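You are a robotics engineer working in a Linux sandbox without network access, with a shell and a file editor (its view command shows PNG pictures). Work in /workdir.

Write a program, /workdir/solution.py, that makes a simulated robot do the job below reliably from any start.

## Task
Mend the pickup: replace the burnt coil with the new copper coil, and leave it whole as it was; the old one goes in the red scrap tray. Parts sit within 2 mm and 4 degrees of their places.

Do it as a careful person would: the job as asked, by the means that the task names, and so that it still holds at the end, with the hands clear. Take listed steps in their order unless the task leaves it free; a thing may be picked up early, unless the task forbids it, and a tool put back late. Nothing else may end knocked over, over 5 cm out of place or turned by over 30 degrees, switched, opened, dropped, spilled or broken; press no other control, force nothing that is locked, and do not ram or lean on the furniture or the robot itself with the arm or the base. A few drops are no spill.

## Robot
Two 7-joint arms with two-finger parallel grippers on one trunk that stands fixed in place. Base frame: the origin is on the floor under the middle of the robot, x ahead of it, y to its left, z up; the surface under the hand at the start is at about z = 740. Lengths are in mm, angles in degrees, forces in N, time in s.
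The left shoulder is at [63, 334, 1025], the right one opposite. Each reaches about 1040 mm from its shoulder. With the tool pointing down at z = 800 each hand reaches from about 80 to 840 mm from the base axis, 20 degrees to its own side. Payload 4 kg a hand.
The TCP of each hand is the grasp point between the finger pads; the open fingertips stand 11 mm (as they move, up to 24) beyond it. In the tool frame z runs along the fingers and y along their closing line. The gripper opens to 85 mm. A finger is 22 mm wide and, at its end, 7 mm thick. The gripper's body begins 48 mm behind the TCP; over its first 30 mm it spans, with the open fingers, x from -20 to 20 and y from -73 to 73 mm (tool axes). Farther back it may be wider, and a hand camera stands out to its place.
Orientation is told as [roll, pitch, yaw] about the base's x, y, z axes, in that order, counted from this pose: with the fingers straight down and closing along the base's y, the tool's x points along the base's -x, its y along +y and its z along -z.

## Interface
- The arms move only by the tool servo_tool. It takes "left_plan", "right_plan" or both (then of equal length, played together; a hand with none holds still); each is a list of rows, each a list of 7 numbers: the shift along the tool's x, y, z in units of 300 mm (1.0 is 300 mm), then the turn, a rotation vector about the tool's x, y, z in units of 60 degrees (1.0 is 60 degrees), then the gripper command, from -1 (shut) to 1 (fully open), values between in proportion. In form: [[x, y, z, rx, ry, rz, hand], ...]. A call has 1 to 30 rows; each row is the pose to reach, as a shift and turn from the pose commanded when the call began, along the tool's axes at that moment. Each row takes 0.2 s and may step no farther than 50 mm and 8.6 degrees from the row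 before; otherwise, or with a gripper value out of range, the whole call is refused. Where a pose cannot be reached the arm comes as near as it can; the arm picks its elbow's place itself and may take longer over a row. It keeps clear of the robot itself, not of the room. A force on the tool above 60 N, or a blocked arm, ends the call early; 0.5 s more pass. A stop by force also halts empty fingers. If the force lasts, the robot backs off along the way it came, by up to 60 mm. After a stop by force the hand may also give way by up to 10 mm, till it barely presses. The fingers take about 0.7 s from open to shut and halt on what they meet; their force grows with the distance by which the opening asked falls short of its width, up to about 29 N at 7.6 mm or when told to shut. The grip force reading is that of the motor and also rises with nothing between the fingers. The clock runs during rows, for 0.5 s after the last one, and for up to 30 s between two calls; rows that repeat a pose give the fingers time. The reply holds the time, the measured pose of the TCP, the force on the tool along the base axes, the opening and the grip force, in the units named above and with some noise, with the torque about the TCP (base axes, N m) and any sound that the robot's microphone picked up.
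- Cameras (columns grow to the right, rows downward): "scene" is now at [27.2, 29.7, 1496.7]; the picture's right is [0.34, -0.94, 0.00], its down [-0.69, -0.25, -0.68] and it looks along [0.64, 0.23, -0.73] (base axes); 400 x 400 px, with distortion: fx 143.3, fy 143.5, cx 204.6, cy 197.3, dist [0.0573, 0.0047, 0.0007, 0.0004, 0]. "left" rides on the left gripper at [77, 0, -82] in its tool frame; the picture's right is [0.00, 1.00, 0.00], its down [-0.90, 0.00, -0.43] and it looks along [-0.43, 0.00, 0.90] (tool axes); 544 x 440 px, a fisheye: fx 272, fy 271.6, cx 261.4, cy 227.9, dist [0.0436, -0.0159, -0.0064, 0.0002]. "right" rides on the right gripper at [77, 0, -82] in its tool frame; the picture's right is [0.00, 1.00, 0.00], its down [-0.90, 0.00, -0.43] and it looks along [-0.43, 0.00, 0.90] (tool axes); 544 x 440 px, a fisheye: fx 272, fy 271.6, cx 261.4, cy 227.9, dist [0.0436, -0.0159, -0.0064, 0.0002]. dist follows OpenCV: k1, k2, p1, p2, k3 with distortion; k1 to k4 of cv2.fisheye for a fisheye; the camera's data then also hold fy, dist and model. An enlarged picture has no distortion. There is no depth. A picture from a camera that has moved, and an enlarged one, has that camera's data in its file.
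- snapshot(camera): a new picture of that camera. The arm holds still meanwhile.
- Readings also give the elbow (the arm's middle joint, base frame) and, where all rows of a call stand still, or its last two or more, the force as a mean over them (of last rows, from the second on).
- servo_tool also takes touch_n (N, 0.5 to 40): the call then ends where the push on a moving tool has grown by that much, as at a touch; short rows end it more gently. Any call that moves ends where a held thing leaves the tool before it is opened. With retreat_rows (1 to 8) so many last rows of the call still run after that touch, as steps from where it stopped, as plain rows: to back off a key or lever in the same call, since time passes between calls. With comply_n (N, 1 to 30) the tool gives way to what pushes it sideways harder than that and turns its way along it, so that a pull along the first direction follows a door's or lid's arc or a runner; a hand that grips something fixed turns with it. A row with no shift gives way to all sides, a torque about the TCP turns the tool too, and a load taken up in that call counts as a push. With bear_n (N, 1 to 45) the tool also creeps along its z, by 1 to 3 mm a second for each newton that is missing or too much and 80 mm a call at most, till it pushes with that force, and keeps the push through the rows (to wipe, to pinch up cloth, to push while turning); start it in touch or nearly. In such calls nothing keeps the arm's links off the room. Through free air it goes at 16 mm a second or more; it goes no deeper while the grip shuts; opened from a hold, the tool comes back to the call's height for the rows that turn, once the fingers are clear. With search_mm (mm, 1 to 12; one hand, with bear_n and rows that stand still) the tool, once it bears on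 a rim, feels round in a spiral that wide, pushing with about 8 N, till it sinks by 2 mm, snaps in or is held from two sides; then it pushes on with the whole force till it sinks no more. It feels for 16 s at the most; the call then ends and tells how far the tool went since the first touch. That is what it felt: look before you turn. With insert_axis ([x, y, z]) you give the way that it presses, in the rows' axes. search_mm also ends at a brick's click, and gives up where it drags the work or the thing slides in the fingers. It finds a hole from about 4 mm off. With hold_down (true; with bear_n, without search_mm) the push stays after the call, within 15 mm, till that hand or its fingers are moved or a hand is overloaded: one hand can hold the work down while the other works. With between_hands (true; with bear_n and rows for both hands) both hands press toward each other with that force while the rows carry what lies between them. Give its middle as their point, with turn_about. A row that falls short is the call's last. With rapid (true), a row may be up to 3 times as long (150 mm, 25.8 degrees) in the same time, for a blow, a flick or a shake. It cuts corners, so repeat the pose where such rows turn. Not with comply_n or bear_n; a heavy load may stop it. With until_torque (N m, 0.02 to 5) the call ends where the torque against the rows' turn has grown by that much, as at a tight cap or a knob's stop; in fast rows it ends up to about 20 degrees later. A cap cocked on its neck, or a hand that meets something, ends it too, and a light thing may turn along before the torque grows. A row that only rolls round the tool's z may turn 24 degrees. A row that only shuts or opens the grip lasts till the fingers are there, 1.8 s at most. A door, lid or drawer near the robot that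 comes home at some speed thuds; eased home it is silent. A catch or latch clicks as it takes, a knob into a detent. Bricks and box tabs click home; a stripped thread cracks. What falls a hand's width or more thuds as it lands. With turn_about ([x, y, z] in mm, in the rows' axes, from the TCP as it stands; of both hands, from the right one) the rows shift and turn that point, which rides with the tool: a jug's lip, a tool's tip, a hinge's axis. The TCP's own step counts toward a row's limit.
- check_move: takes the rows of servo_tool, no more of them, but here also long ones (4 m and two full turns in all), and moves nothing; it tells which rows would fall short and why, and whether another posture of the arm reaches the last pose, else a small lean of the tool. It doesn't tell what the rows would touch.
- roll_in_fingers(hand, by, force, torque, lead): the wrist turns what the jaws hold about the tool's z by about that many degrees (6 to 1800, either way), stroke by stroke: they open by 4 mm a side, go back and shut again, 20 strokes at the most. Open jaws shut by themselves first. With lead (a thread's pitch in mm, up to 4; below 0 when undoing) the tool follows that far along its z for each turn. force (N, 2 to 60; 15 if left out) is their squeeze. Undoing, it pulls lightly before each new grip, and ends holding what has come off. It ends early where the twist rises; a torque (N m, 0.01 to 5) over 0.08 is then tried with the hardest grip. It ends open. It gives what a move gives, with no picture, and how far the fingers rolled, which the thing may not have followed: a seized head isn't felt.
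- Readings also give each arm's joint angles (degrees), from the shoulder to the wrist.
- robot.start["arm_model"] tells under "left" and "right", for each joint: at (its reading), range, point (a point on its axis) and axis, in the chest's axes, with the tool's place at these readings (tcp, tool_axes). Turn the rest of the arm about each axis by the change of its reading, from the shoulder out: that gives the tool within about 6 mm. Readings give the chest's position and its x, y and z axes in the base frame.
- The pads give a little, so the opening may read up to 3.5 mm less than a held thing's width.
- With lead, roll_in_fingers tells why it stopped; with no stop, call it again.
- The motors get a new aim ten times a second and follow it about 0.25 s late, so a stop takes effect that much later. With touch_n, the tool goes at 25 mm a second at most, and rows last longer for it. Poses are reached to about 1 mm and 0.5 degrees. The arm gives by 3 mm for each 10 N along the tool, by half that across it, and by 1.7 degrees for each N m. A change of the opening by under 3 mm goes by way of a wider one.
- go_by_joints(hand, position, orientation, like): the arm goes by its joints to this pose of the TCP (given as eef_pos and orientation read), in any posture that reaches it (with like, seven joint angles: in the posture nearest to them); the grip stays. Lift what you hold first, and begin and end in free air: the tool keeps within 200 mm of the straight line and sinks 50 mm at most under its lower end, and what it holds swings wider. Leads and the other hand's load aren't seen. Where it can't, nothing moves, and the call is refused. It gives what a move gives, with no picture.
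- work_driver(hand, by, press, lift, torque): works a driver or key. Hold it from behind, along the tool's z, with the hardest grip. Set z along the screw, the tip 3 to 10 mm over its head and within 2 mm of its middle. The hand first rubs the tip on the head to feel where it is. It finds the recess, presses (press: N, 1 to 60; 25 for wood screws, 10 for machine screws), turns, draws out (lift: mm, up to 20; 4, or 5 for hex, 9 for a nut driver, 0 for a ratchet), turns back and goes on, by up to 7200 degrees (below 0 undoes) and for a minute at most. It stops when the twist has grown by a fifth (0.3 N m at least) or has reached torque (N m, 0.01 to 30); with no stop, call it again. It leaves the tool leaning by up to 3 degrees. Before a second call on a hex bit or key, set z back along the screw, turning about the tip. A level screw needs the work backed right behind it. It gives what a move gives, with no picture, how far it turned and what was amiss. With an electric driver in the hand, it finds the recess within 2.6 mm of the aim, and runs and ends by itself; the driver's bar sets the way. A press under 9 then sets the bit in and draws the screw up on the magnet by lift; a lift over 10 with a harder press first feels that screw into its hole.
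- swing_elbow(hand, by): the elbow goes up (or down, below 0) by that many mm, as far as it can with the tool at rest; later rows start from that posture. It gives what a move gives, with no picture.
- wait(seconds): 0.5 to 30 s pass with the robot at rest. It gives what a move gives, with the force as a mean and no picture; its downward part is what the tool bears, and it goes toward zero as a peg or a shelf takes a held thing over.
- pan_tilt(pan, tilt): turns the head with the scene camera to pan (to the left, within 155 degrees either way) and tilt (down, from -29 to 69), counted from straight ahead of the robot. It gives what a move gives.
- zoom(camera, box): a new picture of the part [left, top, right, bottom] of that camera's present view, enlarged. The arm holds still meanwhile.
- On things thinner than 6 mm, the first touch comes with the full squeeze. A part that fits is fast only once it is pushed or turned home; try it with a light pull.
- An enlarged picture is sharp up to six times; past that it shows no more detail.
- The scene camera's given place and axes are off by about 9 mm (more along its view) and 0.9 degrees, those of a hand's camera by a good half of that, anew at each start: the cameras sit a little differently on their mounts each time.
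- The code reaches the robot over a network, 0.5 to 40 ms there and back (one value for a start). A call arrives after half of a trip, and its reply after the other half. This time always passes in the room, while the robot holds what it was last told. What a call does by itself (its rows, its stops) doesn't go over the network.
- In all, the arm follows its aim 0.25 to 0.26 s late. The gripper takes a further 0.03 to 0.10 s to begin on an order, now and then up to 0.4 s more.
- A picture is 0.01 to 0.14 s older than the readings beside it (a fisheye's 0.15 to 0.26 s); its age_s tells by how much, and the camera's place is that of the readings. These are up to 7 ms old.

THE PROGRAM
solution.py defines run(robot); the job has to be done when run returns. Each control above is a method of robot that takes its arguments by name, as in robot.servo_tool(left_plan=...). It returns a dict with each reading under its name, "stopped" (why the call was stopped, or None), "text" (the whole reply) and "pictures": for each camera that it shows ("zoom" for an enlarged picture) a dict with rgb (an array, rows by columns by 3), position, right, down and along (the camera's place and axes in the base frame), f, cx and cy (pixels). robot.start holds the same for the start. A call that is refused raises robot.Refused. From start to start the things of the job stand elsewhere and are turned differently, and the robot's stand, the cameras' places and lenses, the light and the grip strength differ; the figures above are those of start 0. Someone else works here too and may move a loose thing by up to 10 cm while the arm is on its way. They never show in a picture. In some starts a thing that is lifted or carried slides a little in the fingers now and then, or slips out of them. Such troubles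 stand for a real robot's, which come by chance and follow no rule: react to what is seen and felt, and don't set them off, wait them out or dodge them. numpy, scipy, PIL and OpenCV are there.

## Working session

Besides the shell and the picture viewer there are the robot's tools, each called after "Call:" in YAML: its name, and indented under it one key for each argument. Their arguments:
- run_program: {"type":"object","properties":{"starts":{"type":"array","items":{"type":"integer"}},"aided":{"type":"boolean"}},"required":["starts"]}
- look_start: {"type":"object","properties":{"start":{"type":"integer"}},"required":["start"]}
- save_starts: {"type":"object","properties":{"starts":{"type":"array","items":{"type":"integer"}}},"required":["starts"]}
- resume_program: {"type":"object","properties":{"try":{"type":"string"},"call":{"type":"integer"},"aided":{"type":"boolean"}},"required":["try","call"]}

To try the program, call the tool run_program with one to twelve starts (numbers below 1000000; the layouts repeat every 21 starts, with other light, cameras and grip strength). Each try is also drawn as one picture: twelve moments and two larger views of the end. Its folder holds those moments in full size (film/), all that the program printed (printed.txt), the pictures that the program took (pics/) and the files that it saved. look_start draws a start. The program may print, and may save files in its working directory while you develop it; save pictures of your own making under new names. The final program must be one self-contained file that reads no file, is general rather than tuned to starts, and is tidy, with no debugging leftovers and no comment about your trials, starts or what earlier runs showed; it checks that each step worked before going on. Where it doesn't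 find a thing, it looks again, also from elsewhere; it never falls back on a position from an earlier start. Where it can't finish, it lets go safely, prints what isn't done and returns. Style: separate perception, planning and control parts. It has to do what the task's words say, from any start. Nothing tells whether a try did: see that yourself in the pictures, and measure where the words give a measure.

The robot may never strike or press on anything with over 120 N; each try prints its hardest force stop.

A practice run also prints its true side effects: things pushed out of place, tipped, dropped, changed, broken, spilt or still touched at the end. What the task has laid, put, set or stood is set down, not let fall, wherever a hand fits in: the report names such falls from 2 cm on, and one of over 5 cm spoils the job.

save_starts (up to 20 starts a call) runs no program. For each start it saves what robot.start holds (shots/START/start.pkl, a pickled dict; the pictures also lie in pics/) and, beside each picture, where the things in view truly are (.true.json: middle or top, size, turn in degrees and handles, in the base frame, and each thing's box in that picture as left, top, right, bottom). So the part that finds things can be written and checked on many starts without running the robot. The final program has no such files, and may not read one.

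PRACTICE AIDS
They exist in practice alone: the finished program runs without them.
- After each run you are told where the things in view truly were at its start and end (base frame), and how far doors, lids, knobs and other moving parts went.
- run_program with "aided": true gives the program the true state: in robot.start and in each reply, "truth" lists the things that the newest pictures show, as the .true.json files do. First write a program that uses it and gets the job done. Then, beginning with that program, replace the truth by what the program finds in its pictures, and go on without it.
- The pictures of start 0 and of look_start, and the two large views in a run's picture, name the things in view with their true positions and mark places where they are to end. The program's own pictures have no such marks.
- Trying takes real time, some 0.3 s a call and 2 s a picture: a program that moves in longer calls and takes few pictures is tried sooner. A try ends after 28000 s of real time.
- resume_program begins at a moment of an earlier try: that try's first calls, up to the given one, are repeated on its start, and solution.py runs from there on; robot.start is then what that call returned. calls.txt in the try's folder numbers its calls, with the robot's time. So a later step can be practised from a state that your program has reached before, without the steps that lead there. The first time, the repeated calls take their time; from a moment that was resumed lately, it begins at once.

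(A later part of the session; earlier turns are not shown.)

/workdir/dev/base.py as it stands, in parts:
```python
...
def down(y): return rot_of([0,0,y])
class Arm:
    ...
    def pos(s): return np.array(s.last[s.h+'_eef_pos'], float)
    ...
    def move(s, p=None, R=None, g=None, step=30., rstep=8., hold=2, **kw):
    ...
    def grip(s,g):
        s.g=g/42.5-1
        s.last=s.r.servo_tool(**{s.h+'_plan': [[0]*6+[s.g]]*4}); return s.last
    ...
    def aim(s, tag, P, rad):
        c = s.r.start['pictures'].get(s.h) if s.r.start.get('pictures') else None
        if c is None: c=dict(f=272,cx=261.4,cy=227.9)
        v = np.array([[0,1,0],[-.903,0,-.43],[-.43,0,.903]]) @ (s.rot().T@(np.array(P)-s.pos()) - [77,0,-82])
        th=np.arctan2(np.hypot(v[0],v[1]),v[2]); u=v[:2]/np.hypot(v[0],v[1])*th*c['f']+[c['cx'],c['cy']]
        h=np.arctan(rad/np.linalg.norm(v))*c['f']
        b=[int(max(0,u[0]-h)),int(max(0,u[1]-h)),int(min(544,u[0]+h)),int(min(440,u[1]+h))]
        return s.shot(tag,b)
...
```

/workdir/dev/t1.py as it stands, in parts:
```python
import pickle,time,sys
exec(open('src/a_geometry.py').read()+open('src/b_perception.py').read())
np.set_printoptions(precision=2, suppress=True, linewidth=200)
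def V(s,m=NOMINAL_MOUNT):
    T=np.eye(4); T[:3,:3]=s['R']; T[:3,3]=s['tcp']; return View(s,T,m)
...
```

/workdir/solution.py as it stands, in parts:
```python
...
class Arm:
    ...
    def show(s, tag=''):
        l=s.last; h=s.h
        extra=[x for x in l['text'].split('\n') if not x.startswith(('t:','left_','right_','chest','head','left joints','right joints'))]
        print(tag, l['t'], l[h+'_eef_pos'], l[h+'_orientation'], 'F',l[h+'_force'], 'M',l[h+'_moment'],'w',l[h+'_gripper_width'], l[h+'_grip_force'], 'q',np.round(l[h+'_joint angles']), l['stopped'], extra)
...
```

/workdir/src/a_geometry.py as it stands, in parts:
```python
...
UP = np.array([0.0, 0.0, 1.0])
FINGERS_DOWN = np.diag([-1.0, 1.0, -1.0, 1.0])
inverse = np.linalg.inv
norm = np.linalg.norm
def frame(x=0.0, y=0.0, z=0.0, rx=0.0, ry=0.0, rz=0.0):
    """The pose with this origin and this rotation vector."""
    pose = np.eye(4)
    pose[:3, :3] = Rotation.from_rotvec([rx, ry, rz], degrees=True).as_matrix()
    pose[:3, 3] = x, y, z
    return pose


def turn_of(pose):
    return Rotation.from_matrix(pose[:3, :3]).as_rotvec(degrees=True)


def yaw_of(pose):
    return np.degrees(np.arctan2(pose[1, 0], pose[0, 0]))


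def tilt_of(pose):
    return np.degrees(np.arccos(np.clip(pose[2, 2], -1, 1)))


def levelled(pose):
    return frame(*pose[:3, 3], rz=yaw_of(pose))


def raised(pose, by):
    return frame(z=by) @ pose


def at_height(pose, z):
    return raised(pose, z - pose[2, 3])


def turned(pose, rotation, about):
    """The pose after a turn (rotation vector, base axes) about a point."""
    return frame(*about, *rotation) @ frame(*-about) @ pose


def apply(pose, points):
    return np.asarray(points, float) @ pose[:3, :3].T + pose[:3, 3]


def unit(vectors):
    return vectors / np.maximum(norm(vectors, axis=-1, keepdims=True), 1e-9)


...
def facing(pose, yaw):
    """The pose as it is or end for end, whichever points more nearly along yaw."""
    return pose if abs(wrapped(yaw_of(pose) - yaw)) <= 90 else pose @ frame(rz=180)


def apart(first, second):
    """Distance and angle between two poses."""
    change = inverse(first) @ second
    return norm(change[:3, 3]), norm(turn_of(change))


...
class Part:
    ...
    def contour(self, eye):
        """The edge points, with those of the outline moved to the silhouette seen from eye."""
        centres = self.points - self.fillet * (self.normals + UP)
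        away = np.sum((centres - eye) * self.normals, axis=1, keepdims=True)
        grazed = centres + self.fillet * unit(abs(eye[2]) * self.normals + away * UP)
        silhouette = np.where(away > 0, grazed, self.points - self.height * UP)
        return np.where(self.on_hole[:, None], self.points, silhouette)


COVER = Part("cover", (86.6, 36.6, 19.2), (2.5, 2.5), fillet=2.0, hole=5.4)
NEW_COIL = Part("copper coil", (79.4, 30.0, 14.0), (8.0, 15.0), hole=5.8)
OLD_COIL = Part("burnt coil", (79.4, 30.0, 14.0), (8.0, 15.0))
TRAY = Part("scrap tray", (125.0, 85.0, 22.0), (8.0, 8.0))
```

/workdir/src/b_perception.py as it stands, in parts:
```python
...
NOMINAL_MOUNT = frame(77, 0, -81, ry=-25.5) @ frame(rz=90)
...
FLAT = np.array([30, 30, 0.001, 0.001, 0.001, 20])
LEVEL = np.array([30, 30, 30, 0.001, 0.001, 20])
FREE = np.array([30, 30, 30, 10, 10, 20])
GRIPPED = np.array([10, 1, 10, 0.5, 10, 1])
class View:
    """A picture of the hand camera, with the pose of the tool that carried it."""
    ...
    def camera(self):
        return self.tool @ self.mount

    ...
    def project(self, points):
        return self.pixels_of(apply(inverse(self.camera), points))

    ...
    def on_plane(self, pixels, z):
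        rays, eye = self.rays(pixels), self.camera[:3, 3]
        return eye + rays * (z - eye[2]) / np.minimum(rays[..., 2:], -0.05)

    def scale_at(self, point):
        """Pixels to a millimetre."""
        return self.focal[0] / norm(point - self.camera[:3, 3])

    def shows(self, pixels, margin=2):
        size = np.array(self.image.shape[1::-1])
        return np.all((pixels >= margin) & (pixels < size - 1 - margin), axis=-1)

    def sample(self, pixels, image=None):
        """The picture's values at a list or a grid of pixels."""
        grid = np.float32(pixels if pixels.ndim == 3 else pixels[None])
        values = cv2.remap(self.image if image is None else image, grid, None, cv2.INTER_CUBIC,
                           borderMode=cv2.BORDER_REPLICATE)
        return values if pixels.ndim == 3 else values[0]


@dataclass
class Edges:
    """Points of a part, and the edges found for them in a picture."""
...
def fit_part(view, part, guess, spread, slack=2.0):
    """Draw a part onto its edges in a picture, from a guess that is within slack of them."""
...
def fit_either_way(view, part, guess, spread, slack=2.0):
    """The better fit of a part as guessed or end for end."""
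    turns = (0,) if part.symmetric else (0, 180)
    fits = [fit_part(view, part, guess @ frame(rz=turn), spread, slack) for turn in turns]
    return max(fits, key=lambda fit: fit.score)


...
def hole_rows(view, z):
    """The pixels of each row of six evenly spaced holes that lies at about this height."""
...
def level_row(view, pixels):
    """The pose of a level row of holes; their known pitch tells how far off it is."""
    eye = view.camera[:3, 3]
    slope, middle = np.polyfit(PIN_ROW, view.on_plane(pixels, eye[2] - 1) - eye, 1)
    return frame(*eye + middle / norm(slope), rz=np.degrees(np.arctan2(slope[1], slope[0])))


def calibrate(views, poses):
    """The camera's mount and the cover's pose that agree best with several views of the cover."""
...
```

```bash
cd /workdir; python3 - <<'EOF'
s=open('src/a_geometry.py').read()
old=s[s.index("        centres = self.points - self.fillet"):s.index("        return np.where(self.on_hole")]
s=s.replace(old,'''        upper = self.points - self.fillet * (self.normals + UP)
        away = np.sum((upper - eye) * self.normals, axis=1, keepdims=True) + self.fillet
        centres = np.where(away > 0, upper, upper - (self.height - 2 * self.fillet) * UP)
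        silhouette = centres + self.fillet * unit(abs(eye[2]) * self.normals + away * UP)
''')
s=s.replace('(86.6, 36.6, 19.2), (2.5, 2.5), fillet=2.0','(86.8, 36.8, 19.2), (3.0, 3.0), fillet=3.0').replace('(79.4, 30.0, 14.0), (8.0, 15.0)','(80.0, 30.0, 14.0), (7.5, 15.0)')
open('src/a_geometry.py','w').write(s)
EOF
python3 dev/t2.py 2>&1 | grep  '^side\|^end\|^corn'; python3 dev/t1.py | grep -v 'far\|survey' | tail -42
cat dev/base.py > solution.py; cat >> solution.py <<'EOF'
def lean(ax, deg, R): return Rot.from_euler(ax,deg,degrees=True).as_matrix()@R
def run(robot):
    a = Arm(robot, 'left'); b = Arm(robot,'right')
    b.last=robot.go_by_joints(hand='right', position=[400,-330,1080], orientation=[0,0,90])
    a.last=robot.go_by_joints(hand='left', position=[450,150,950], orientation=[0,0,90], like=[0,30,0,80,0,60,0])
    b.move([450,-130,900], lean('x',64.5,down(90)))
    for w in (38,60):
        a.grip(w); b.last=a.last; b.aim(f'f{w}',[450,150,985],85); b.shots[-1]['ltcp']=a.pos()
    a.move([560,250,850], down(-180))
    a.move([560,250,800], lean('y',-60,down(-180)),g=85); a.shots=b.shots
    a.aim('jig',[705,250,765],85)
EOF
```

```text
side [(-20, -0.01), (-10, -0.02), (0, 0.13), (10, 0.12), (20, 0.11), (30, 0.14)]
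end [(-20, 0.0), (-10, -0.01), (0, 0.09), (10, 0.1), (20, 0.06), (30, 0.02), (40, 0.1), (50, -0.07)]
corner [(-20, -0.03), (-10, -0.05), (0, 0.06), (10, 0.04), (20, 0.01), (30, 0.09), (40, 0.05), (50, 0.04)]
[[  0.    -0.9   -0.43  77.  ]
 [  1.     0.     0.     0.  ]
 [  0.    -0.43   0.9  -81.  ]
 [  0.     0.     0.     1.  ]]
== 7 [755.0, 200.0, 780.0] [650.0, 383.0, 747.0] 133.0
(0.96 0.92)(0.94 0.90)(0.92 0.98)(0.97 0.92)(0.98 0.92)(1.00 0.89)(0.97 0.97)
 mount [-0.21  3.53 -9.55] [-0.05 -0.32 -0.35] cover [754.91 200.07 789.44   0.     0.    89.84] 0.34418379712394787
 single [-0.02 -0.02 -0.11  0.02  0.23  0.09] [ 0.03  0.01  0.19 -0.09 -0.66 -0.06]
  coil [650.18 382.7  754.43  -0.37   0.51 132.62] ['0.64 0.84', '0.90 0.81', '0.55 0.59']
0.8608920574188232
== 8 [755.0, 250.0, 780.0] [695.0, 190.0, 747.0] -126.0
(1.00 0.96)(0.95 0.98)(1.00 1.00)(1.00 1.00)(1.00 0.99)(0.96 0.97)(0.95 1.00)
 mount [-0.44 -0.24 -4.6 ] [-0.25 -0.06  0.06] cover [755.07 249.99 789.02   0.     0.   -90.09] 0.2668254390505272
 single [ 0.    0.09  0.12 -0.03  0.05  0.  ] [-0.08  0.24  0.25 -0.03  0.27 -0.02]
  coil [ 694.65  190.    753.57   -0.05   -0.03 -125.8 ] ['0.57 0.92', '0.94 0.92', '0.55 0.47']
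0.8218929767608643
== 9 [705.0, 250.0, 780.0] [572.0, 248.0, 747.0] 139.0
(1.00 0.99)(1.00 0.98)(0.92 1.00)(0.99 1.00)(1.00 0.98)(1.00 0.98)(0.98 0.99)
 mount [-0.61 -5.41  5.86] [0.32 0.21 0.04] cover [704.89 249.95 789.61   0.     0.   -90.14] 0.30672479809166275
 single [ 0.01 -0.01  0.19  0.12 -0.29 -0.01] [-0.01  0.29  0.21 -0.18  0.37 -0.08]
  coil [571.85 247.95 754.1   -0.07   0.21 139.27] ['0.56 1.00', '0.89 1.00', '0.57 0.50']
0.7251114845275879
== 12 [705.0, 250.0, 780.0] [661.0, 126.0, 747.0] -175.0
(1.00 0.98)(1.00 0.98)(0.99 1.00)(1.00 1.00)(1.00 0.99)(0.99 0.97)(0.98 1.00)
 mount [-1.94  4.48 -5.38] [ 0.1  -0.46 -0.29] cover [704.89 250.06 789.41   0.     0.    90.05] 0.26838843400973655
 single [-0.05 -0.06  0.11 -0.11 -0.03 -0.01] [ 0.03  0.08 -0.08  0.01 -0.16 -0.02]
  coil [ 661.1   125.21  753.86    0.2    -0.22 -174.78] ['0.96 1.00', '0.61 1.00', '0.57 0.45']
0.6691949367523193
== 18 [655.0, 300.0, 780.0] [604.0, 288.0, 747.0] 89.0
(0.84 0.98)(0.99 0.98)(0.96 1.00)(1.00 1.00)(1.00 0.99)(1.00 0.99)(0.98 1.00)
 mount [-5.22  6.35 -8.18] [0.28 0.42 0.14] cover [655.04 300.04 788.99   0.     0.    90.2 ] 0.33609967640845834
 single [-0.01 -0.07  0.14 -0.04 -0.09 -0.03] [ 0.11  0.26  0.37  0.07 -0.19  0.03]
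  coil [604.02 287.75 753.69  -0.06   0.16  89.55] ['0.94 0.90', '0.55 0.90', '0.57 0.52']
0.9178593158721924
== 13 [705.0, 250.0, 780.0] [494.0, 388.0, 747.0] -14.0
(0.99 0.81)(1.00 0.92)(0.84 0.98)(0.86 0.98)(1.00 0.97)(1.00 0.89)(0.85 0.99)
 mount [-3.49  5.08  9.74] [-0.46  0.28  0.16] cover [704.88 249.94 789.43   0.     0.    89.95] 0.3861833409808391
 single [-0.05  0.2   0.12  0.04  0.04 -0.03] [ 0.02  0.05  0.14  0.07 -0.39  0.  ]
  coil [493.8  388.52 754.12  -0.08  -0.17 -13.7 ] ['0.92 0.91', '0.55 0.97', '0.50 0.51']
0.708613395690918
```

Call:
run_program:
  starts: [13]
  aided: true

```text
start 13: the program ran to its end; ended at 36 s after 10 calls; force stops 0; side effects: none; picture: runs/008_start13/film.png
truly, at the start (base frame, mm): copper coil middle [494.0, 388.0, 747.0], turned -14.0 degrees; pickup cover middle [705.0, 250.0, 780.0], turned -90.0 degrees; scrap top [782.0, 319.0, 744.0], turned -85.0 degrees; steel rule middle [520.0, 640.0, 940.0], turned 8.0 degrees; beaker of water middle [360.0, 670.0, 995.0], turned 0.0 degrees; open-ended spanner middle [215.0, 621.0, 941.0], turned 5.0 degrees; masking tape middle [580.0, 730.0, 952.0], turned 0.0 degrees; brass thumb nut middle [610.0, 11.0, 745.0], turned -90.0 degrees; brass thumb nut middle [610.0, -32.0, 745.0], turned -90.0 degrees; tremolo spring middle [478.0, 755.0, 944.0], turned 75.0 degrees; brass thumb nut middle [610.0, 54.0, 745.0], turned -90.0 degrees; brass thumb nut middle [610.0, -75.0, 745.0], turned -90.0 degrees; tremolo spring middle [460.0, 770.0, 944.0], turned 60.0 degrees; spacer middle [675.0, 11.0, 745.0], turned -90.0 degrees; spacer middle [675.0, -32.0, 745.0], turned -90.0 degrees; spacer middle [675.0, 54.0, 745.0], turned -90.0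 degrees
truly, at the end (base frame, mm): copper coil middle [494.0, 388.0, 747.0], turned -14.0 degrees; pickup cover middle [705.0, 250.0, 780.0], turned -90.0 degrees; burnt coil middle [705.0, 250.0, 777.0], turned -90.0 degrees; scrap top [782.0, 319.0, 744.0], turned -85.0 degrees; brass thumb nut middle [610.0, 54.0, 745.0], turned -90.0 degrees; brass thumb nut middle [610.0, -75.0, 745.0], turned -90.0 degrees; spacer middle [675.0, 54.0, 745.0], turned -90.0 degrees; red scrap tray middle [782.0, 319.0, 751.0], turned -85.0 degrees; brass thumb nut middle [610.0, -32.0, 745.0], turned -90.0 degrees; brass thumb nut middle [610.0, 11.0, 745.0], turned -90.0 degrees; pedal base middle [640.0, -200.0, 768.0], turned -90.0 degrees; spacer middle [675.0, 11.0, 745.0], turned -90.0 degrees; spacer middle [675.0, -75.0, 745.0], turned -90.0 degrees; spacer middle [675.0, -32.0, 745.0], turned -90.0 degrees; pedal shell middle [785.0, -14.0, 760.0], turned -93.0 degrees; circuit board middle [785.0, -200.0, 761.0], turned -86.0 degrees
```

```bash
cd /workdir; cat > dev/t3.py <<'EOF'
exec(open('dev/t1.py').read().split("if __name__")[0])
S=pickle.load(open('runs/008_start13/shots.pkl','rb'))
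def plane(v,o,a,b,ra,rb,sc,al=1.0):
    u,w=np.meshgrid(np.arange(*ra,1/sc),np.arange(*rb,1/sc))
    im=v.sample(v.project(np.array(o)+u[...,None]*a+w[...,None]*b))[...,::-1]; im=cv2.convertScaleAbs(im,alpha=al).copy()
    for k in range(ra[0],ra[1],10):
        for j in range(rb[0],rb[1],10): cv2.circle(im,((k-ra[0])*sc,(j-rb[0])*sc),2,(0,0,255) if k and j else (0,255,0),-1)
    return im
A=plane(V(S[0]),S[0]['ltcp']+[0,-11,0],[1,0,0],[0,0,-1],(-80,80),(-100,40),5,2)
m=NOMINAL_MOUNT@frame(-3.3,5.05,9.6,-.45,.2,.2)
B=plane(V(S[2],m),[705-18,250,740],[0,-1,0],[0,0,-1],(-80,80),(-70,10),5,1.5)
S=pickle.load(open('runs/007_start13/shots.pkl','rb'))
C=plane(V([s for s in S if s['tag']=='far cover'][0],m),[705,250,745],[0,-1,0],[-1,0,0],(-80,80),(-30,30),5,1.5)
cv2.imwrite('/tmp/m.png',np.hstack([A,np.vstack([B,C])]))
EOF
python3 dev/t3.py
```

```text
(no output)
```

View /tmp/m.png

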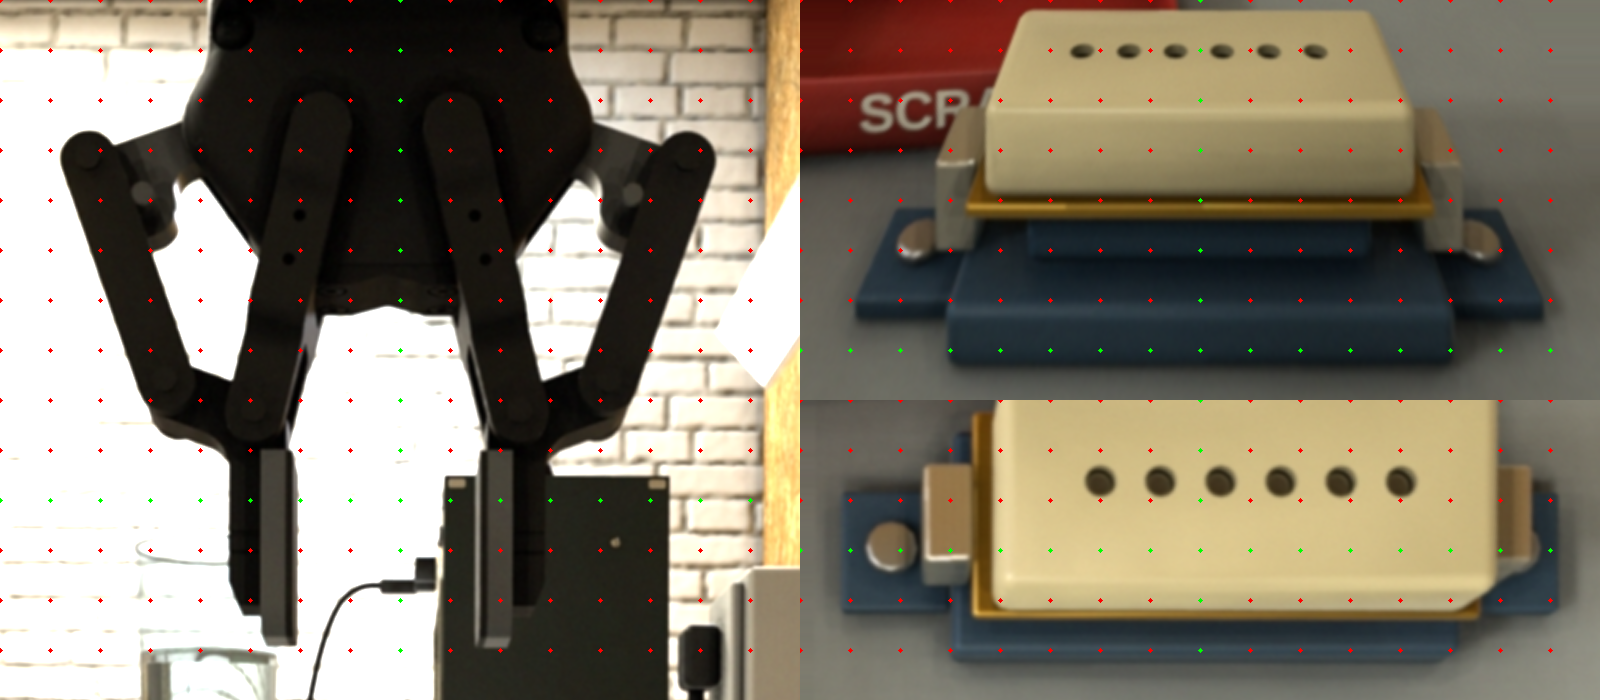

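```bash
cd /workdir; df -h . | tail -1; sed -i 's/(86.8, 36.8, 19.2)/(87.0, 37.0, 19.2)/' src/a_geometry.py
cat >> src/a_geometry.py <<'EOF'
TRAY_WALL, TRAY_FLOOR = 3.0, 4.0

# Heights over the bench of the pickup's base plate and pin tops, and the blocks that make up the
# bare pickup in its jig: length, width, height.
PLATE_HEIGHT, PIN_HEIGHT = 30.0, 47.5
JIG_BLOCKS = ((144, 24, 8), (100, 44, 14), (92, 37, PLATE_HEIGHT), (110, 18, 37),
              (57, 5, PIN_HEIGHT))

EOF
cat >> src/b_perception.py <<'EOF'


def balanced(view):
    """The picture's red, green and blue as shares of those of the grey bench."""
    colours = view.image[::3, ::3].reshape(-1, 3)
    greys = colours[(colours.max(axis=1) < 1.4 * colours.min(axis=1)) & (colours[:, 1] > 60)]
    bench = np.median(greys if len(greys) > 200 else colours, axis=0)
    return np.moveaxis((view.image + 3) / (bench + 3), 2, 0)


def colour_mask(view, part):
    """Where the picture has the red of the tray or the dark brown of the burnt coil."""
    red, green, blue = balanced(view)
    if part is TRAY:
        return (red > 2 * green) & (green - blue < 0.15 * (red - blue)) & (red > 0.25)
    return ((red > 1.1 * green) & (red < 1.7 * green) & (green < 1.45 * blue)
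            & (green < 0.7) & (green > 0.12))


def colour_patches(view, part, z):
    """Level poses at this height for the patches of about a part's colour and size."""
    mask = cv2.morphologyEx(np.uint8(colour_mask(view, part)), cv2.MORPH_OPEN, np.ones((5, 5)))
    poses = []
    for contour in cv2.findContours(mask, cv2.RETR_EXTERNAL, cv2.CHAIN_APPROX_NONE)[0]:
        places = np.float32(view.on_plane(contour[:, 0], z)[:, :2])
        middle, (first, second), angle = cv2.minAreaRect(places)
        if 0.35 < cv2.contourArea(places) / (part.length * part.width) < 2.2:
            poses.append(frame(*middle, z, rz=angle if first > second else angle + 90))
    return poses


def best_of(sightings):
    """The best of the sightings that are sure, or None."""
    return max((seen for seen in sightings if seen and seen.sure),
               key=lambda seen: seen.score, default=None)


def find_cream_part(view, part, z):
    """The cover or the copper coil: both are found by their holes and told apart by outline."""
    other = NEW_COIL if part is COVER else COVER
    sightings = []
    for row in hole_rows(view, z):
        guess = level_row(view, row)
        if abs(guess[2, 3] - z) < 70:
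            seen = fit_either_way(view, part, guess, FREE)
            if seen.score > fit_either_way(view, other, guess, FREE).score:
                sightings.append(seen)
    return best_of(sightings)


def find_part(view, part, bench_z):
    """Find a part anywhere in a picture; None if it does not show."""
    top = bench_z + part.height
    if part.hole:
        return find_cream_part(view, part, top + 15)
    spread = FLAT if part is TRAY else FREE
    return best_of(fit_either_way(view, part, guess, spread, slack)
                   for guess in colour_patches(view, part, top) for slack in (3, 8))


def plain_bench(view, places):
    """Which places of a level grid show as bare bench: even and grey."""
    red, green, blue = np.log(balanced(view))
    shade = cv2.GaussianBlur(green, (0, 0), 1.0)
    slope = np.hypot(cv2.Sobel(shade, -1, 1, 0), cv2.Sobel(shade, -1, 0, 1)) / 8
    plain = (slope < 0.025) & (abs(red - green) + abs(blue - green) < 0.18) & (green > -0.8)
    pixels = view.project(places)
    return (view.sample(pixels, np.float32(plain)) > 0.5) & view.shows(pixels)
EOF
cat > src/c_planning.py <<'EOF'


# ----------------------------------------------------------------------------------------------
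# Planning
# ----------------------------------------------------------------------------------------------

SHOULDER = np.array([63.0, 334.0, 1025.0])
ARM_LENGTH, WRIST_TO_TCP = 723.0, 309.0
NOMINAL_BENCH_Z = 740.0
FULL_OPENING = 85.0
CLUTTER_HEIGHT = 40.0

# Sections of a finger: height over its tip, half its width, its thickness outward of the pad.
FINGER_SECTIONS = ((0, 11, 7), (7, 11, 7), (7, 8, 11), (12, 8, 13), (20, 11, 7), (25, 8, 13),
                   (38, 14, 14), (41, 14, 28), (60, 20, 33), (95, 20, 47))


def tip_length(opening):
    """How far the fingertips stand beyond the TCP."""
    return np.interp(opening, (0, 30, 37, 45, 60, 85), (24, 23.6, 23, 21.8, 18.9, 11))


def hand_points(opening):
    """Points on the fingers and under the camera, in the tool's frame."""
    points = [(x, side * (opening / 2 + y), tip_length(opening) - height)
              for height, half_width, thickness in FINGER_SECTIONS for side in (-1, 1)
              for x in np.linspace(-half_width, half_width, 7)
              for y in np.linspace(0, thickness, 4)]
    return np.array(points + list(product((40, 70, 100), (-22, 0, 22), (-62,))))


def tool_pose(position, yaw, lean=0.0):
    """The tool pointing down, or with its fingers swung ahead by lean."""
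    return frame(*position, ry=-lean) @ frame(rz=yaw) @ FINGERS_DOWN


def split_tool(tool):
    """A tool pose as position, lean (a level rotation vector) and yaw.

    The yaw runs from 0 to 360, since the wrist's stop lies near 0: poses that are blended in this
    form never turn through it.
    """
    x, y, z, w = Rotation.from_matrix((tool @ FINGERS_DOWN)[:3, :3]).as_quat()
    yaw = np.degrees(2 * np.arctan2(z, w)) % 360
    return np.r_[tool[:3, 3], turn_of(tool @ FINGERS_DOWN @ frame(rz=-yaw))[:2], yaw]


def straight_path(start, goal, step, turn=7.0):
    """Tool poses from start (left out) to goal, no farther apart than step and turn."""
    first, last = split_tool(start), split_tool(goal)
    change = last - first
    count = int(np.ceil(max(norm(change[:3]) / step, norm(change[3:]) / turn, 1)))
    return [frame(*blend[:5]) @ frame(rz=blend[5]) @ FINGERS_DOWN
            for blend in np.linspace(first, last, count + 1)[1:]]


def in_reach(tool):
    return norm(apply(tool, (0, 0, -WRIST_TO_TCP)) - SHOULDER) <= ARM_LENGTH


def leaned_into_reach(tool):
    """The pose, leaned about the fingertips as little as lets the arm reach it."""
    tips = apply(tool, (0, 0, 20))
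    axis = unit(np.cross(tips - SHOULDER, UP))
    leans = [turned(tool, lean * axis, tips) for lean in np.arange(0, 35, 0.5)]
    return next(filter(in_reach, leans), leans[-1])


def wrist_strain(tool):
    """How far the wrist is turned from the middle of its range."""
    x, y, _ = tool[:3, 3] - SHOULDER
    return abs(split_tool(tool)[5] - 180 - np.degrees(np.arctan2(y, x)))


def survey_poses(near=None):
    """Poses from which the camera overlooks the bench, those over a given place first."""
    places = [(600, 300, 180), (480, 300, 180), (600, 170, 150), (660, 360, 200)]
    if near is not None:
        x, y = near[0], min(near[1], SHOULDER[1] + 60)
        places = [(x - 50, y, 180), (x - 10, y + 30, 110)] + places
    return [leaned_into_reach(tool_pose((x, y, NOMINAL_BENCH_Z + 240), yaw, lean=15))
            for x, y, yaw in places]


def calibration_poses(cover):
    """Views of the cover that differ enough in turn and lean to show how the camera sits."""
    stances = (((-30, 0, 65), 180, 25), ((-20, 0, 55), 90, 20), ((0, 10, 42), 90, 0),
               ((-40, 0, 42), 180, 0), ((-20, 0, 55), 270, 20), ((0, 0, 42), 270, 0))
    return [leaned_into_reach(tool_pose(cover[:3, 3] + offset, yaw, lean))
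            for offset, yaw, lean in stances]


@dataclass
class Grasp:
    tool: np.ndarray
    opening: float
    gap: float
    cost: float


class Bench:
    """What is known of the bench: the pickup's seat, where each loose part lies, and clutter."""
    CELL, CORNER, CELLS = 2.0, np.array([250.0, -100.0]), (360, 420)

    def __init__(self, cover):
        self.z = cover[2, 3] - COVER.height - PLATE_HEIGHT
        self.seats = {COVER: cover}
        self.places = {COVER: cover}
        self.bare = np.zeros(self.CELLS, bool)
        self.to_clutter = np.full(self.CELLS, np.inf)

    def grid(self):
        cells = np.moveaxis(np.indices(self.CELLS), 0, 2)
        return np.dstack([self.CORNER + self.CELL * cells, np.full(self.CELLS, self.z)])

    def note_clutter(self, view):
        """Count as clutter all that no picture has shown to be bare bench or a known thing."""
        known = np.zeros(self.CELLS, np.uint8)
        for pose, size in self.blocks():
            corners = apply(pose, np.array(list(product((-0.5, 0.5), (-0.5, 0.5), (-1, 0)))) * size)
            cells = (view.on_plane(view.project(corners), self.z)[:, :2] - self.CORNER) / self.CELL
            cv2.fillConvexPoly(known, cv2.convexHull(np.int32(cells[:, ::-1])), 1)
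        self.bare |= plain_bench(view, self.grid()) | (cv2.dilate(known, np.ones((13, 13))) > 0)
        clutter = cv2.morphologyEx(np.uint8(~self.bare), cv2.MORPH_OPEN, np.ones((3, 3)))
        self.to_clutter = self.CELL * cv2.distanceTransform(1 - clutter, cv2.DIST_L2, 5)

    def blocks(self, without=None):
        """The known things as blocks: the pose of the top face, and the size."""
        blocks = [(at_height(self.seats[COVER], self.z + size[2]), size) for size in JIG_BLOCKS]
        for part, pose in self.places.items():
            length, width, height = part.length, part.width, part.height
            if part is TRAY:
                blocks.append((raised(pose, TRAY_FLOOR - height), (length, width, TRAY_FLOOR)))
                for side in (-0.5, 0.5):
                    blocks += [
                        (pose @ frame(x=side * (length - TRAY_WALL)), (TRAY_WALL, width, height)),
                        (pose @ frame(y=side * (width - TRAY_WALL)), (length, TRAY_WALL, height))]
            elif part is not without:
                blocks.append((pose, (length, width, height)))
        return blocks

    def clutter_gaps(self, points):
        cells = np.clip((points[:, :2] - self.CORNER) / self.CELL, 0, np.array(self.CELLS) - 1)
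        return self.to_clutter[tuple(np.rint(cells).astype(int).T)]

    def gaps(self, points, without=None):
        """How far each point is from the nearest thing on the bench; below 0 inside one."""
        gaps = np.maximum(self.clutter_gaps(points), points[:, 2] - self.z - CLUTTER_HEIGHT)
        for pose, size in self.blocks(without):
            beyond = abs(apply(inverse(pose), points) + size[2] / 2 * UP) - np.array(size) / 2
            outside = norm(np.maximum(beyond, 0), axis=1)
            gaps = np.minimum(gaps, outside + np.minimum(beyond.max(axis=1), 0))
        return gaps

    def rise_to_clear(self, points, without=None, berth=8.0):
        """How far points must rise to be level with the highest thing under or near them."""
        floor = self.z + CLUTTER_HEIGHT * (self.clutter_gaps(points) < berth)
        for pose, size in self.blocks(without):
            corners = apply(inverse(levelled(pose)) @ pose,
                            np.array(list(product((-0.5, 0.5), (-0.5, 0.5), (-1, 0)))) * size)
            local = apply(inverse(levelled(pose)), points)
            near = (local > corners.min(axis=0) - berth) & (local < corners.max(axis=0) + berth)
            top = pose[2, 3] + corners[:, 2].max()
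            floor = np.where(near[:, 0] & near[:, 1], np.maximum(floor, top), floor)
        return np.max(floor - points[:, 2])

    def route(self, start, goal, body, held=None, step=18.0):
        """A path that keeps the body's points just over all things: up, across and down."""
        level = [start] + straight_path(start, goal, step)
        headroom = 5.0 if held else 12.0
        heights = np.array([pose[2, 3] + headroom + self.rise_to_clear(apply(pose, body), held)
                            for pose in level])
        heights = maximum_filter(heights, 3)
        heights[[0, -1]] = np.maximum(heights[[0, -1]], (start[2, 3], goal[2, 3]))
        order = np.arange(len(level))
        heights = np.max(heights - step * abs(order[:, None] - order), axis=1)
        if not held:
            heights = np.maximum(heights, [pose[2, 3] for pose in level])
        marks = [start, *(leaned_into_reach(at_height(*mark)) for mark in zip(level, heights)), goal]
        return [pose for first, second in zip(marks, marks[1:]) if max(apart(first, second)) > 0.01
                for pose in straight_path(first, second, 1.5 * step, turn=8.0)] or [goal]

    def above(self, tool, body, held=None, least=0.0, headroom=5.0):
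        """The tool's pose raised by least or more, till the body's points are over all things."""
        rise = self.rise_to_clear(apply(tool, body), held) + headroom
        return leaned_into_reach(raised(tool, max(rise, least)))

    def grasp(self, part, avoid=()):
        """The best grasp across a part: deep, central and wide, as far as its neighbours allow."""
        pose, grasps = self.places[part], []
        depth = part.height - tip_length(part.width) - max(part.fillet, 1.5)
        for turn, along, aside, shallower, play in product(
                (0, 180), (0, -8, 8, -16, 16, -22, 22), (0, -1.5, 1.5), (0, 3, 6), (7, 5, 3)):
            tool = leaned_into_reach(
                pose @ frame(along, aside, shallower - depth, rz=turn) @ FINGERS_DOWN)
            opening = part.width + 2 * play
            points = apply(tool, np.vstack([hand_points(opening), hand_points(part.width)]))
            gap = min(self.gaps(points, part).min(), points[:, 2].min() - self.z + 2)
            cost = (abs(along) / 8 + abs(aside) + shallower + (7 - play) / 2
                    + 8 * max(2 - gap, 0) + wrist_strain(tool) / 90
                    + max(wrist_strain(tool) - 130, 0)
                    + 6 * sum(apart(tool, other)[0] < 3 for other in avoid))
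            grasps.append(Grasp(tool, opening, gap, cost))
        return min(grasps, key=lambda grasp: grasp.cost)

    def free_spot(self, part, near):
        """A level pose for a part on bare bench with room for the fingers, close to a pose."""
        places = self.grid()[::4, ::4].reshape(-1, 3)
        stretch = norm(places[:, :2] - SHOULDER[:2], axis=1)
        cost = (norm(places - near[:3, 3], axis=1) + norm(places - self.seats[COVER][:3, 3], axis=1)
                + 30 * np.maximum(70 - self.gaps(places, part), 0) + 0.5 * stretch
                + 30 * np.maximum(stretch - (ARM_LENGTH - 40), 0))
        x, y, _ = places[np.argmin(cost)]
        return frame(x, y, self.z + part.height, rz=yaw_of(near))

    def tray_spot(self, in_hand):
        """The pose of the burnt coil along the middle of the tray that suits the wrist."""
        spot = at_height(self.places[TRAY], self.z + TRAY_FLOOR + OLD_COIL.height)
        return min((spot, spot @ frame(rz=180)),
                   key=lambda pose: wrist_strain(pose @ inverse(in_hand)))

    def in_tray(self, part):
        corners = apply(inverse(self.places[TRAY]) @ self.places[part], part.corners())
        return bool(np.all(abs(corners[:, :2]) < (TRAY.length / 2 + 2, TRAY.width / 2 + 2))
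                    and corners[:, 2].max() < 3)
EOF
cat > src/d_control.py <<'EOF'


# ----------------------------------------------------------------------------------------------
# Control
# ----------------------------------------------------------------------------------------------

class Mishap(Exception):
    """A step went wrong; it may be tried again."""


class Arm:
    """The left arm with its gripper and camera."""

    def __init__(self, robot):
        self.robot = robot
        self.reading = robot.start
        self.lens = robot.start["pictures"]["left"]
        self.mount = NOMINAL_MOUNT
        self.opening = FULL_OPENING

    @property
    def tool(self):
        turn = Rotation.from_euler("xyz", self.reading["left_orientation"], degrees=True)
        return frame(*self.reading["left_eef_pos"], *turn.as_rotvec(degrees=True)) @ FINGERS_DOWN

    @property
    def width(self):
        return self.reading["left_gripper_width"]

    @property
    def force(self):
        return np.array(self.reading["left_force"], float)

    def heard(self, sound):
        return sound in str(self.reading.get("heard", ""))

    def play(self, shifts, **options):
        """Play poses given in the tool's present frame; tells whether the call was stopped."""
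        grip = 2 * self.opening / FULL_OPENING - 1
        rows = [[*map(float, np.r_[shift[:3, 3] / 300, turn_of(shift) / 60, grip])]
                for shift in shifts]
        self.reading = self.robot.servo_tool(left_plan=rows, **options)
        return bool(self.reading["stopped"])

    def follow(self, path, **options):
        """Move the tool along a path and let it settle; tells whether it was stopped."""
        path = list(path) + [path[-1]] * 2
        for first in range(0, len(path), 20):
            here = inverse(self.tool)
            if max(np.divide(apart(self.tool, path[first]), (49, 8.5))) > 1:
                path[first:first + 1] = straight_path(self.tool, path[first], 25)
            if self.play([here @ pose for pose in path[first:first + 20]], **options):
                return True
        return False

    def go(self, goal, step=10.0, **options):
        return self.follow(straight_path(self.tool, goal, step), **options)

    def feel(self, goal, force):
        """Creep to a pose; tells whether the tool met something on the way."""
        return self.go(goal, step=1.5, touch_n=force)

    def settle(self, goal, within):
        """Aim at a pose again till the tool stands that close to it sideways."""
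        for _ in range(6):
            miss = apply(self.tool, (0, 0, 20)) - apply(goal, (0, 0, 20))
            if norm(miss[:2]) < within and abs(miss[2]) < 1 and apart(self.tool, goal)[1] < 0.4:
                return
            if self.go(goal, touch_n=8):
                return

    def go_by_joints(self, goal):
        """Take up a pose with the elbow high and the wrist in the middle of its range."""
        turn = Rotation.from_matrix((goal @ FINGERS_DOWN)[:3, :3]).as_euler("xyz", degrees=True)
        self.reading = self.robot.go_by_joints(
            hand="left", position=goal[:3, 3].tolist(), orientation=turn.tolist(),
            like=[0, 30, 0, 80, 0, 60, 0])

    def rest(self, rows=3, **options):
        return self.play([np.eye(4)] * rows, **options)

    def set_opening(self, opening):
        if opening != self.opening:
            self.opening = opening
            self.rest(5)

    def snapshot(self):
        return View(self.robot.snapshot(camera="left")["pictures"]["left"], self.tool, self.mount)

    def close_up(self, points, margin):
        """An enlarged picture of some points and what lies within margin of them."""
        whole = View(self.lens, self.tool, self.mount)
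        pixels, size = whole.project(points), np.array(whole.image.shape[1::-1])
        half = np.ptp(pixels, axis=0).max() / 2 + margin * whole.scale_at(points.mean(axis=0))
        half = np.clip(half, 46, 160)
        middle = np.clip((pixels.min(axis=0) + pixels.max(axis=0)) / 2, half, size - half)
        box = [int(edge) for edge in (*middle - half, *middle + half)]
        picture = self.robot.zoom(camera="left", box=box)["pictures"]["zoom"]
        return View(picture, self.tool, self.mount)


def stow_right_arm(robot):
    """Put the idle arm on its own side, clear of the working one."""
    x, y, z = robot.start["right_eef_pos"]
    if y > -300:
        yaw = 45 if robot.start["right_joint angles"][6] > 0 else -45
        robot.go_by_joints(hand="right", position=[400, -330, max(z, 1060)], orientation=[0, 0, yaw])
EOF
cat > src/e_job.py <<'EOF'


# ----------------------------------------------------------------------------------------------
# The job
# ----------------------------------------------------------------------------------------------

class Repair:
    """The steps of the repair. Each looks before it acts and checks what it has done."""

    def __init__(self, robot):
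        self.arm = Arm(robot)
        self.bench = None
        self.held = None
        self.in_hand = None
        self.blocked_grasps = []

    # Moving

    def body(self):
        """Points of the hand and of what it holds, in the tool's frame."""
        points = hand_points(self.arm.width)
        if not self.held:
            return points
        part = self.held
        underside = product(np.linspace(-part.length / 2, part.length / 2, 9),
                            np.linspace(-part.width / 2, part.width / 2, 5), (-part.height,))
        return np.vstack([points, apply(self.in_hand, list(underside))])

    def check_hold(self):
        if self.held and abs(self.arm.width - self.held.width) > 6:
            part, self.held = self.held, None
            self.bench.places[part] = self.arm.tool @ self.in_hand
            raise Mishap(f"the {part.name} slipped from the fingers")

    def travel(self, goal):
        step = 14.0 if self.held else 25.0
        stopped = self.arm.follow(self.bench.route(self.arm.tool, goal, self.body(), self.held, step))
        self.check_hold()
        if stopped or apart(self.arm.tool, goal)[0] > 10:
            raise Mishap("the arm did not get where it was sent")

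    def hover(self, tool, least=0.0):
        headroom = 5.0 if self.held else 12.0
        self.travel(self.bench.above(tool, self.body(), self.held, least, headroom))

    # Looking

    def search(self, part, near=None):
        """Look over the bench from one place after another till the part shows."""
        self.bench.places.pop(part, None)
        if not self.held:
            self.arm.go(raised(self.arm.tool, 30))
            self.arm.set_opening(FULL_OPENING)
        for pose in survey_poses(near):
            self.travel(pose)
            view = self.arm.snapshot()
            seen = find_part(view, part, self.bench.z)
            if seen:
                self.bench.places[part] = seen.pose
                return
        raise Mishap(f"the {part.name} is nowhere to be seen")

    def sight(self, part):
        """A close look at where a part was last; notes where it is, if it shows."""
        last = self.bench.places[part]
        view = self.arm.close_up(apply(last, part.corners()), 15)
        seen = best_of([find_part(view, part, self.bench.z),
                        fit_either_way(view, part, last, FREE, slack=3)])
        if not seen:
            return False
        if tilt_of(seen.pose) < 3:
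            seen = fit_part(view, part, levelled(seen.pose), LEVEL, slack=1)
        self.bench.places[part] = facing(seen.pose, yaw_of(last)) if part.symmetric else seen.pose
        return True

    def look_at_held(self):
        """Measure how the held part sits in the fingers."""
        part, expected = self.held, self.arm.tool @ self.in_hand
        view = self.arm.close_up(apply(expected, part.corners()), 12)
        seen = fit_part(view, part, expected, GRIPPED)
        if seen.score < 1.75:
            slides = product(range(-12, 13, 4), (-6, -2, 2), range(-16, 17, 8))
            seen = best_of([seen] + [fit_part(view, part, expected @ frame(x, 0, z, ry=tip), GRIPPED)
                                     for x, z, tip in slides])
        if not seen:
            self.arm.rest()
            self.check_hold()
            raise Mishap(f"the {part.name} cannot be made out in the fingers")
        self.in_hand = inverse(self.arm.tool) @ seen.pose

    # Taking and laying down

    def approach(self, part):
        """Stand over a part, following it if it was moved; gives the grasp."""
        for _ in range(5):
            if part not in self.bench.places:
                self.search(part)
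            last = self.bench.places[part]
            self.hover(self.bench.grasp(part).tool, least=25)
            self.arm.set_opening(part.width + 14)
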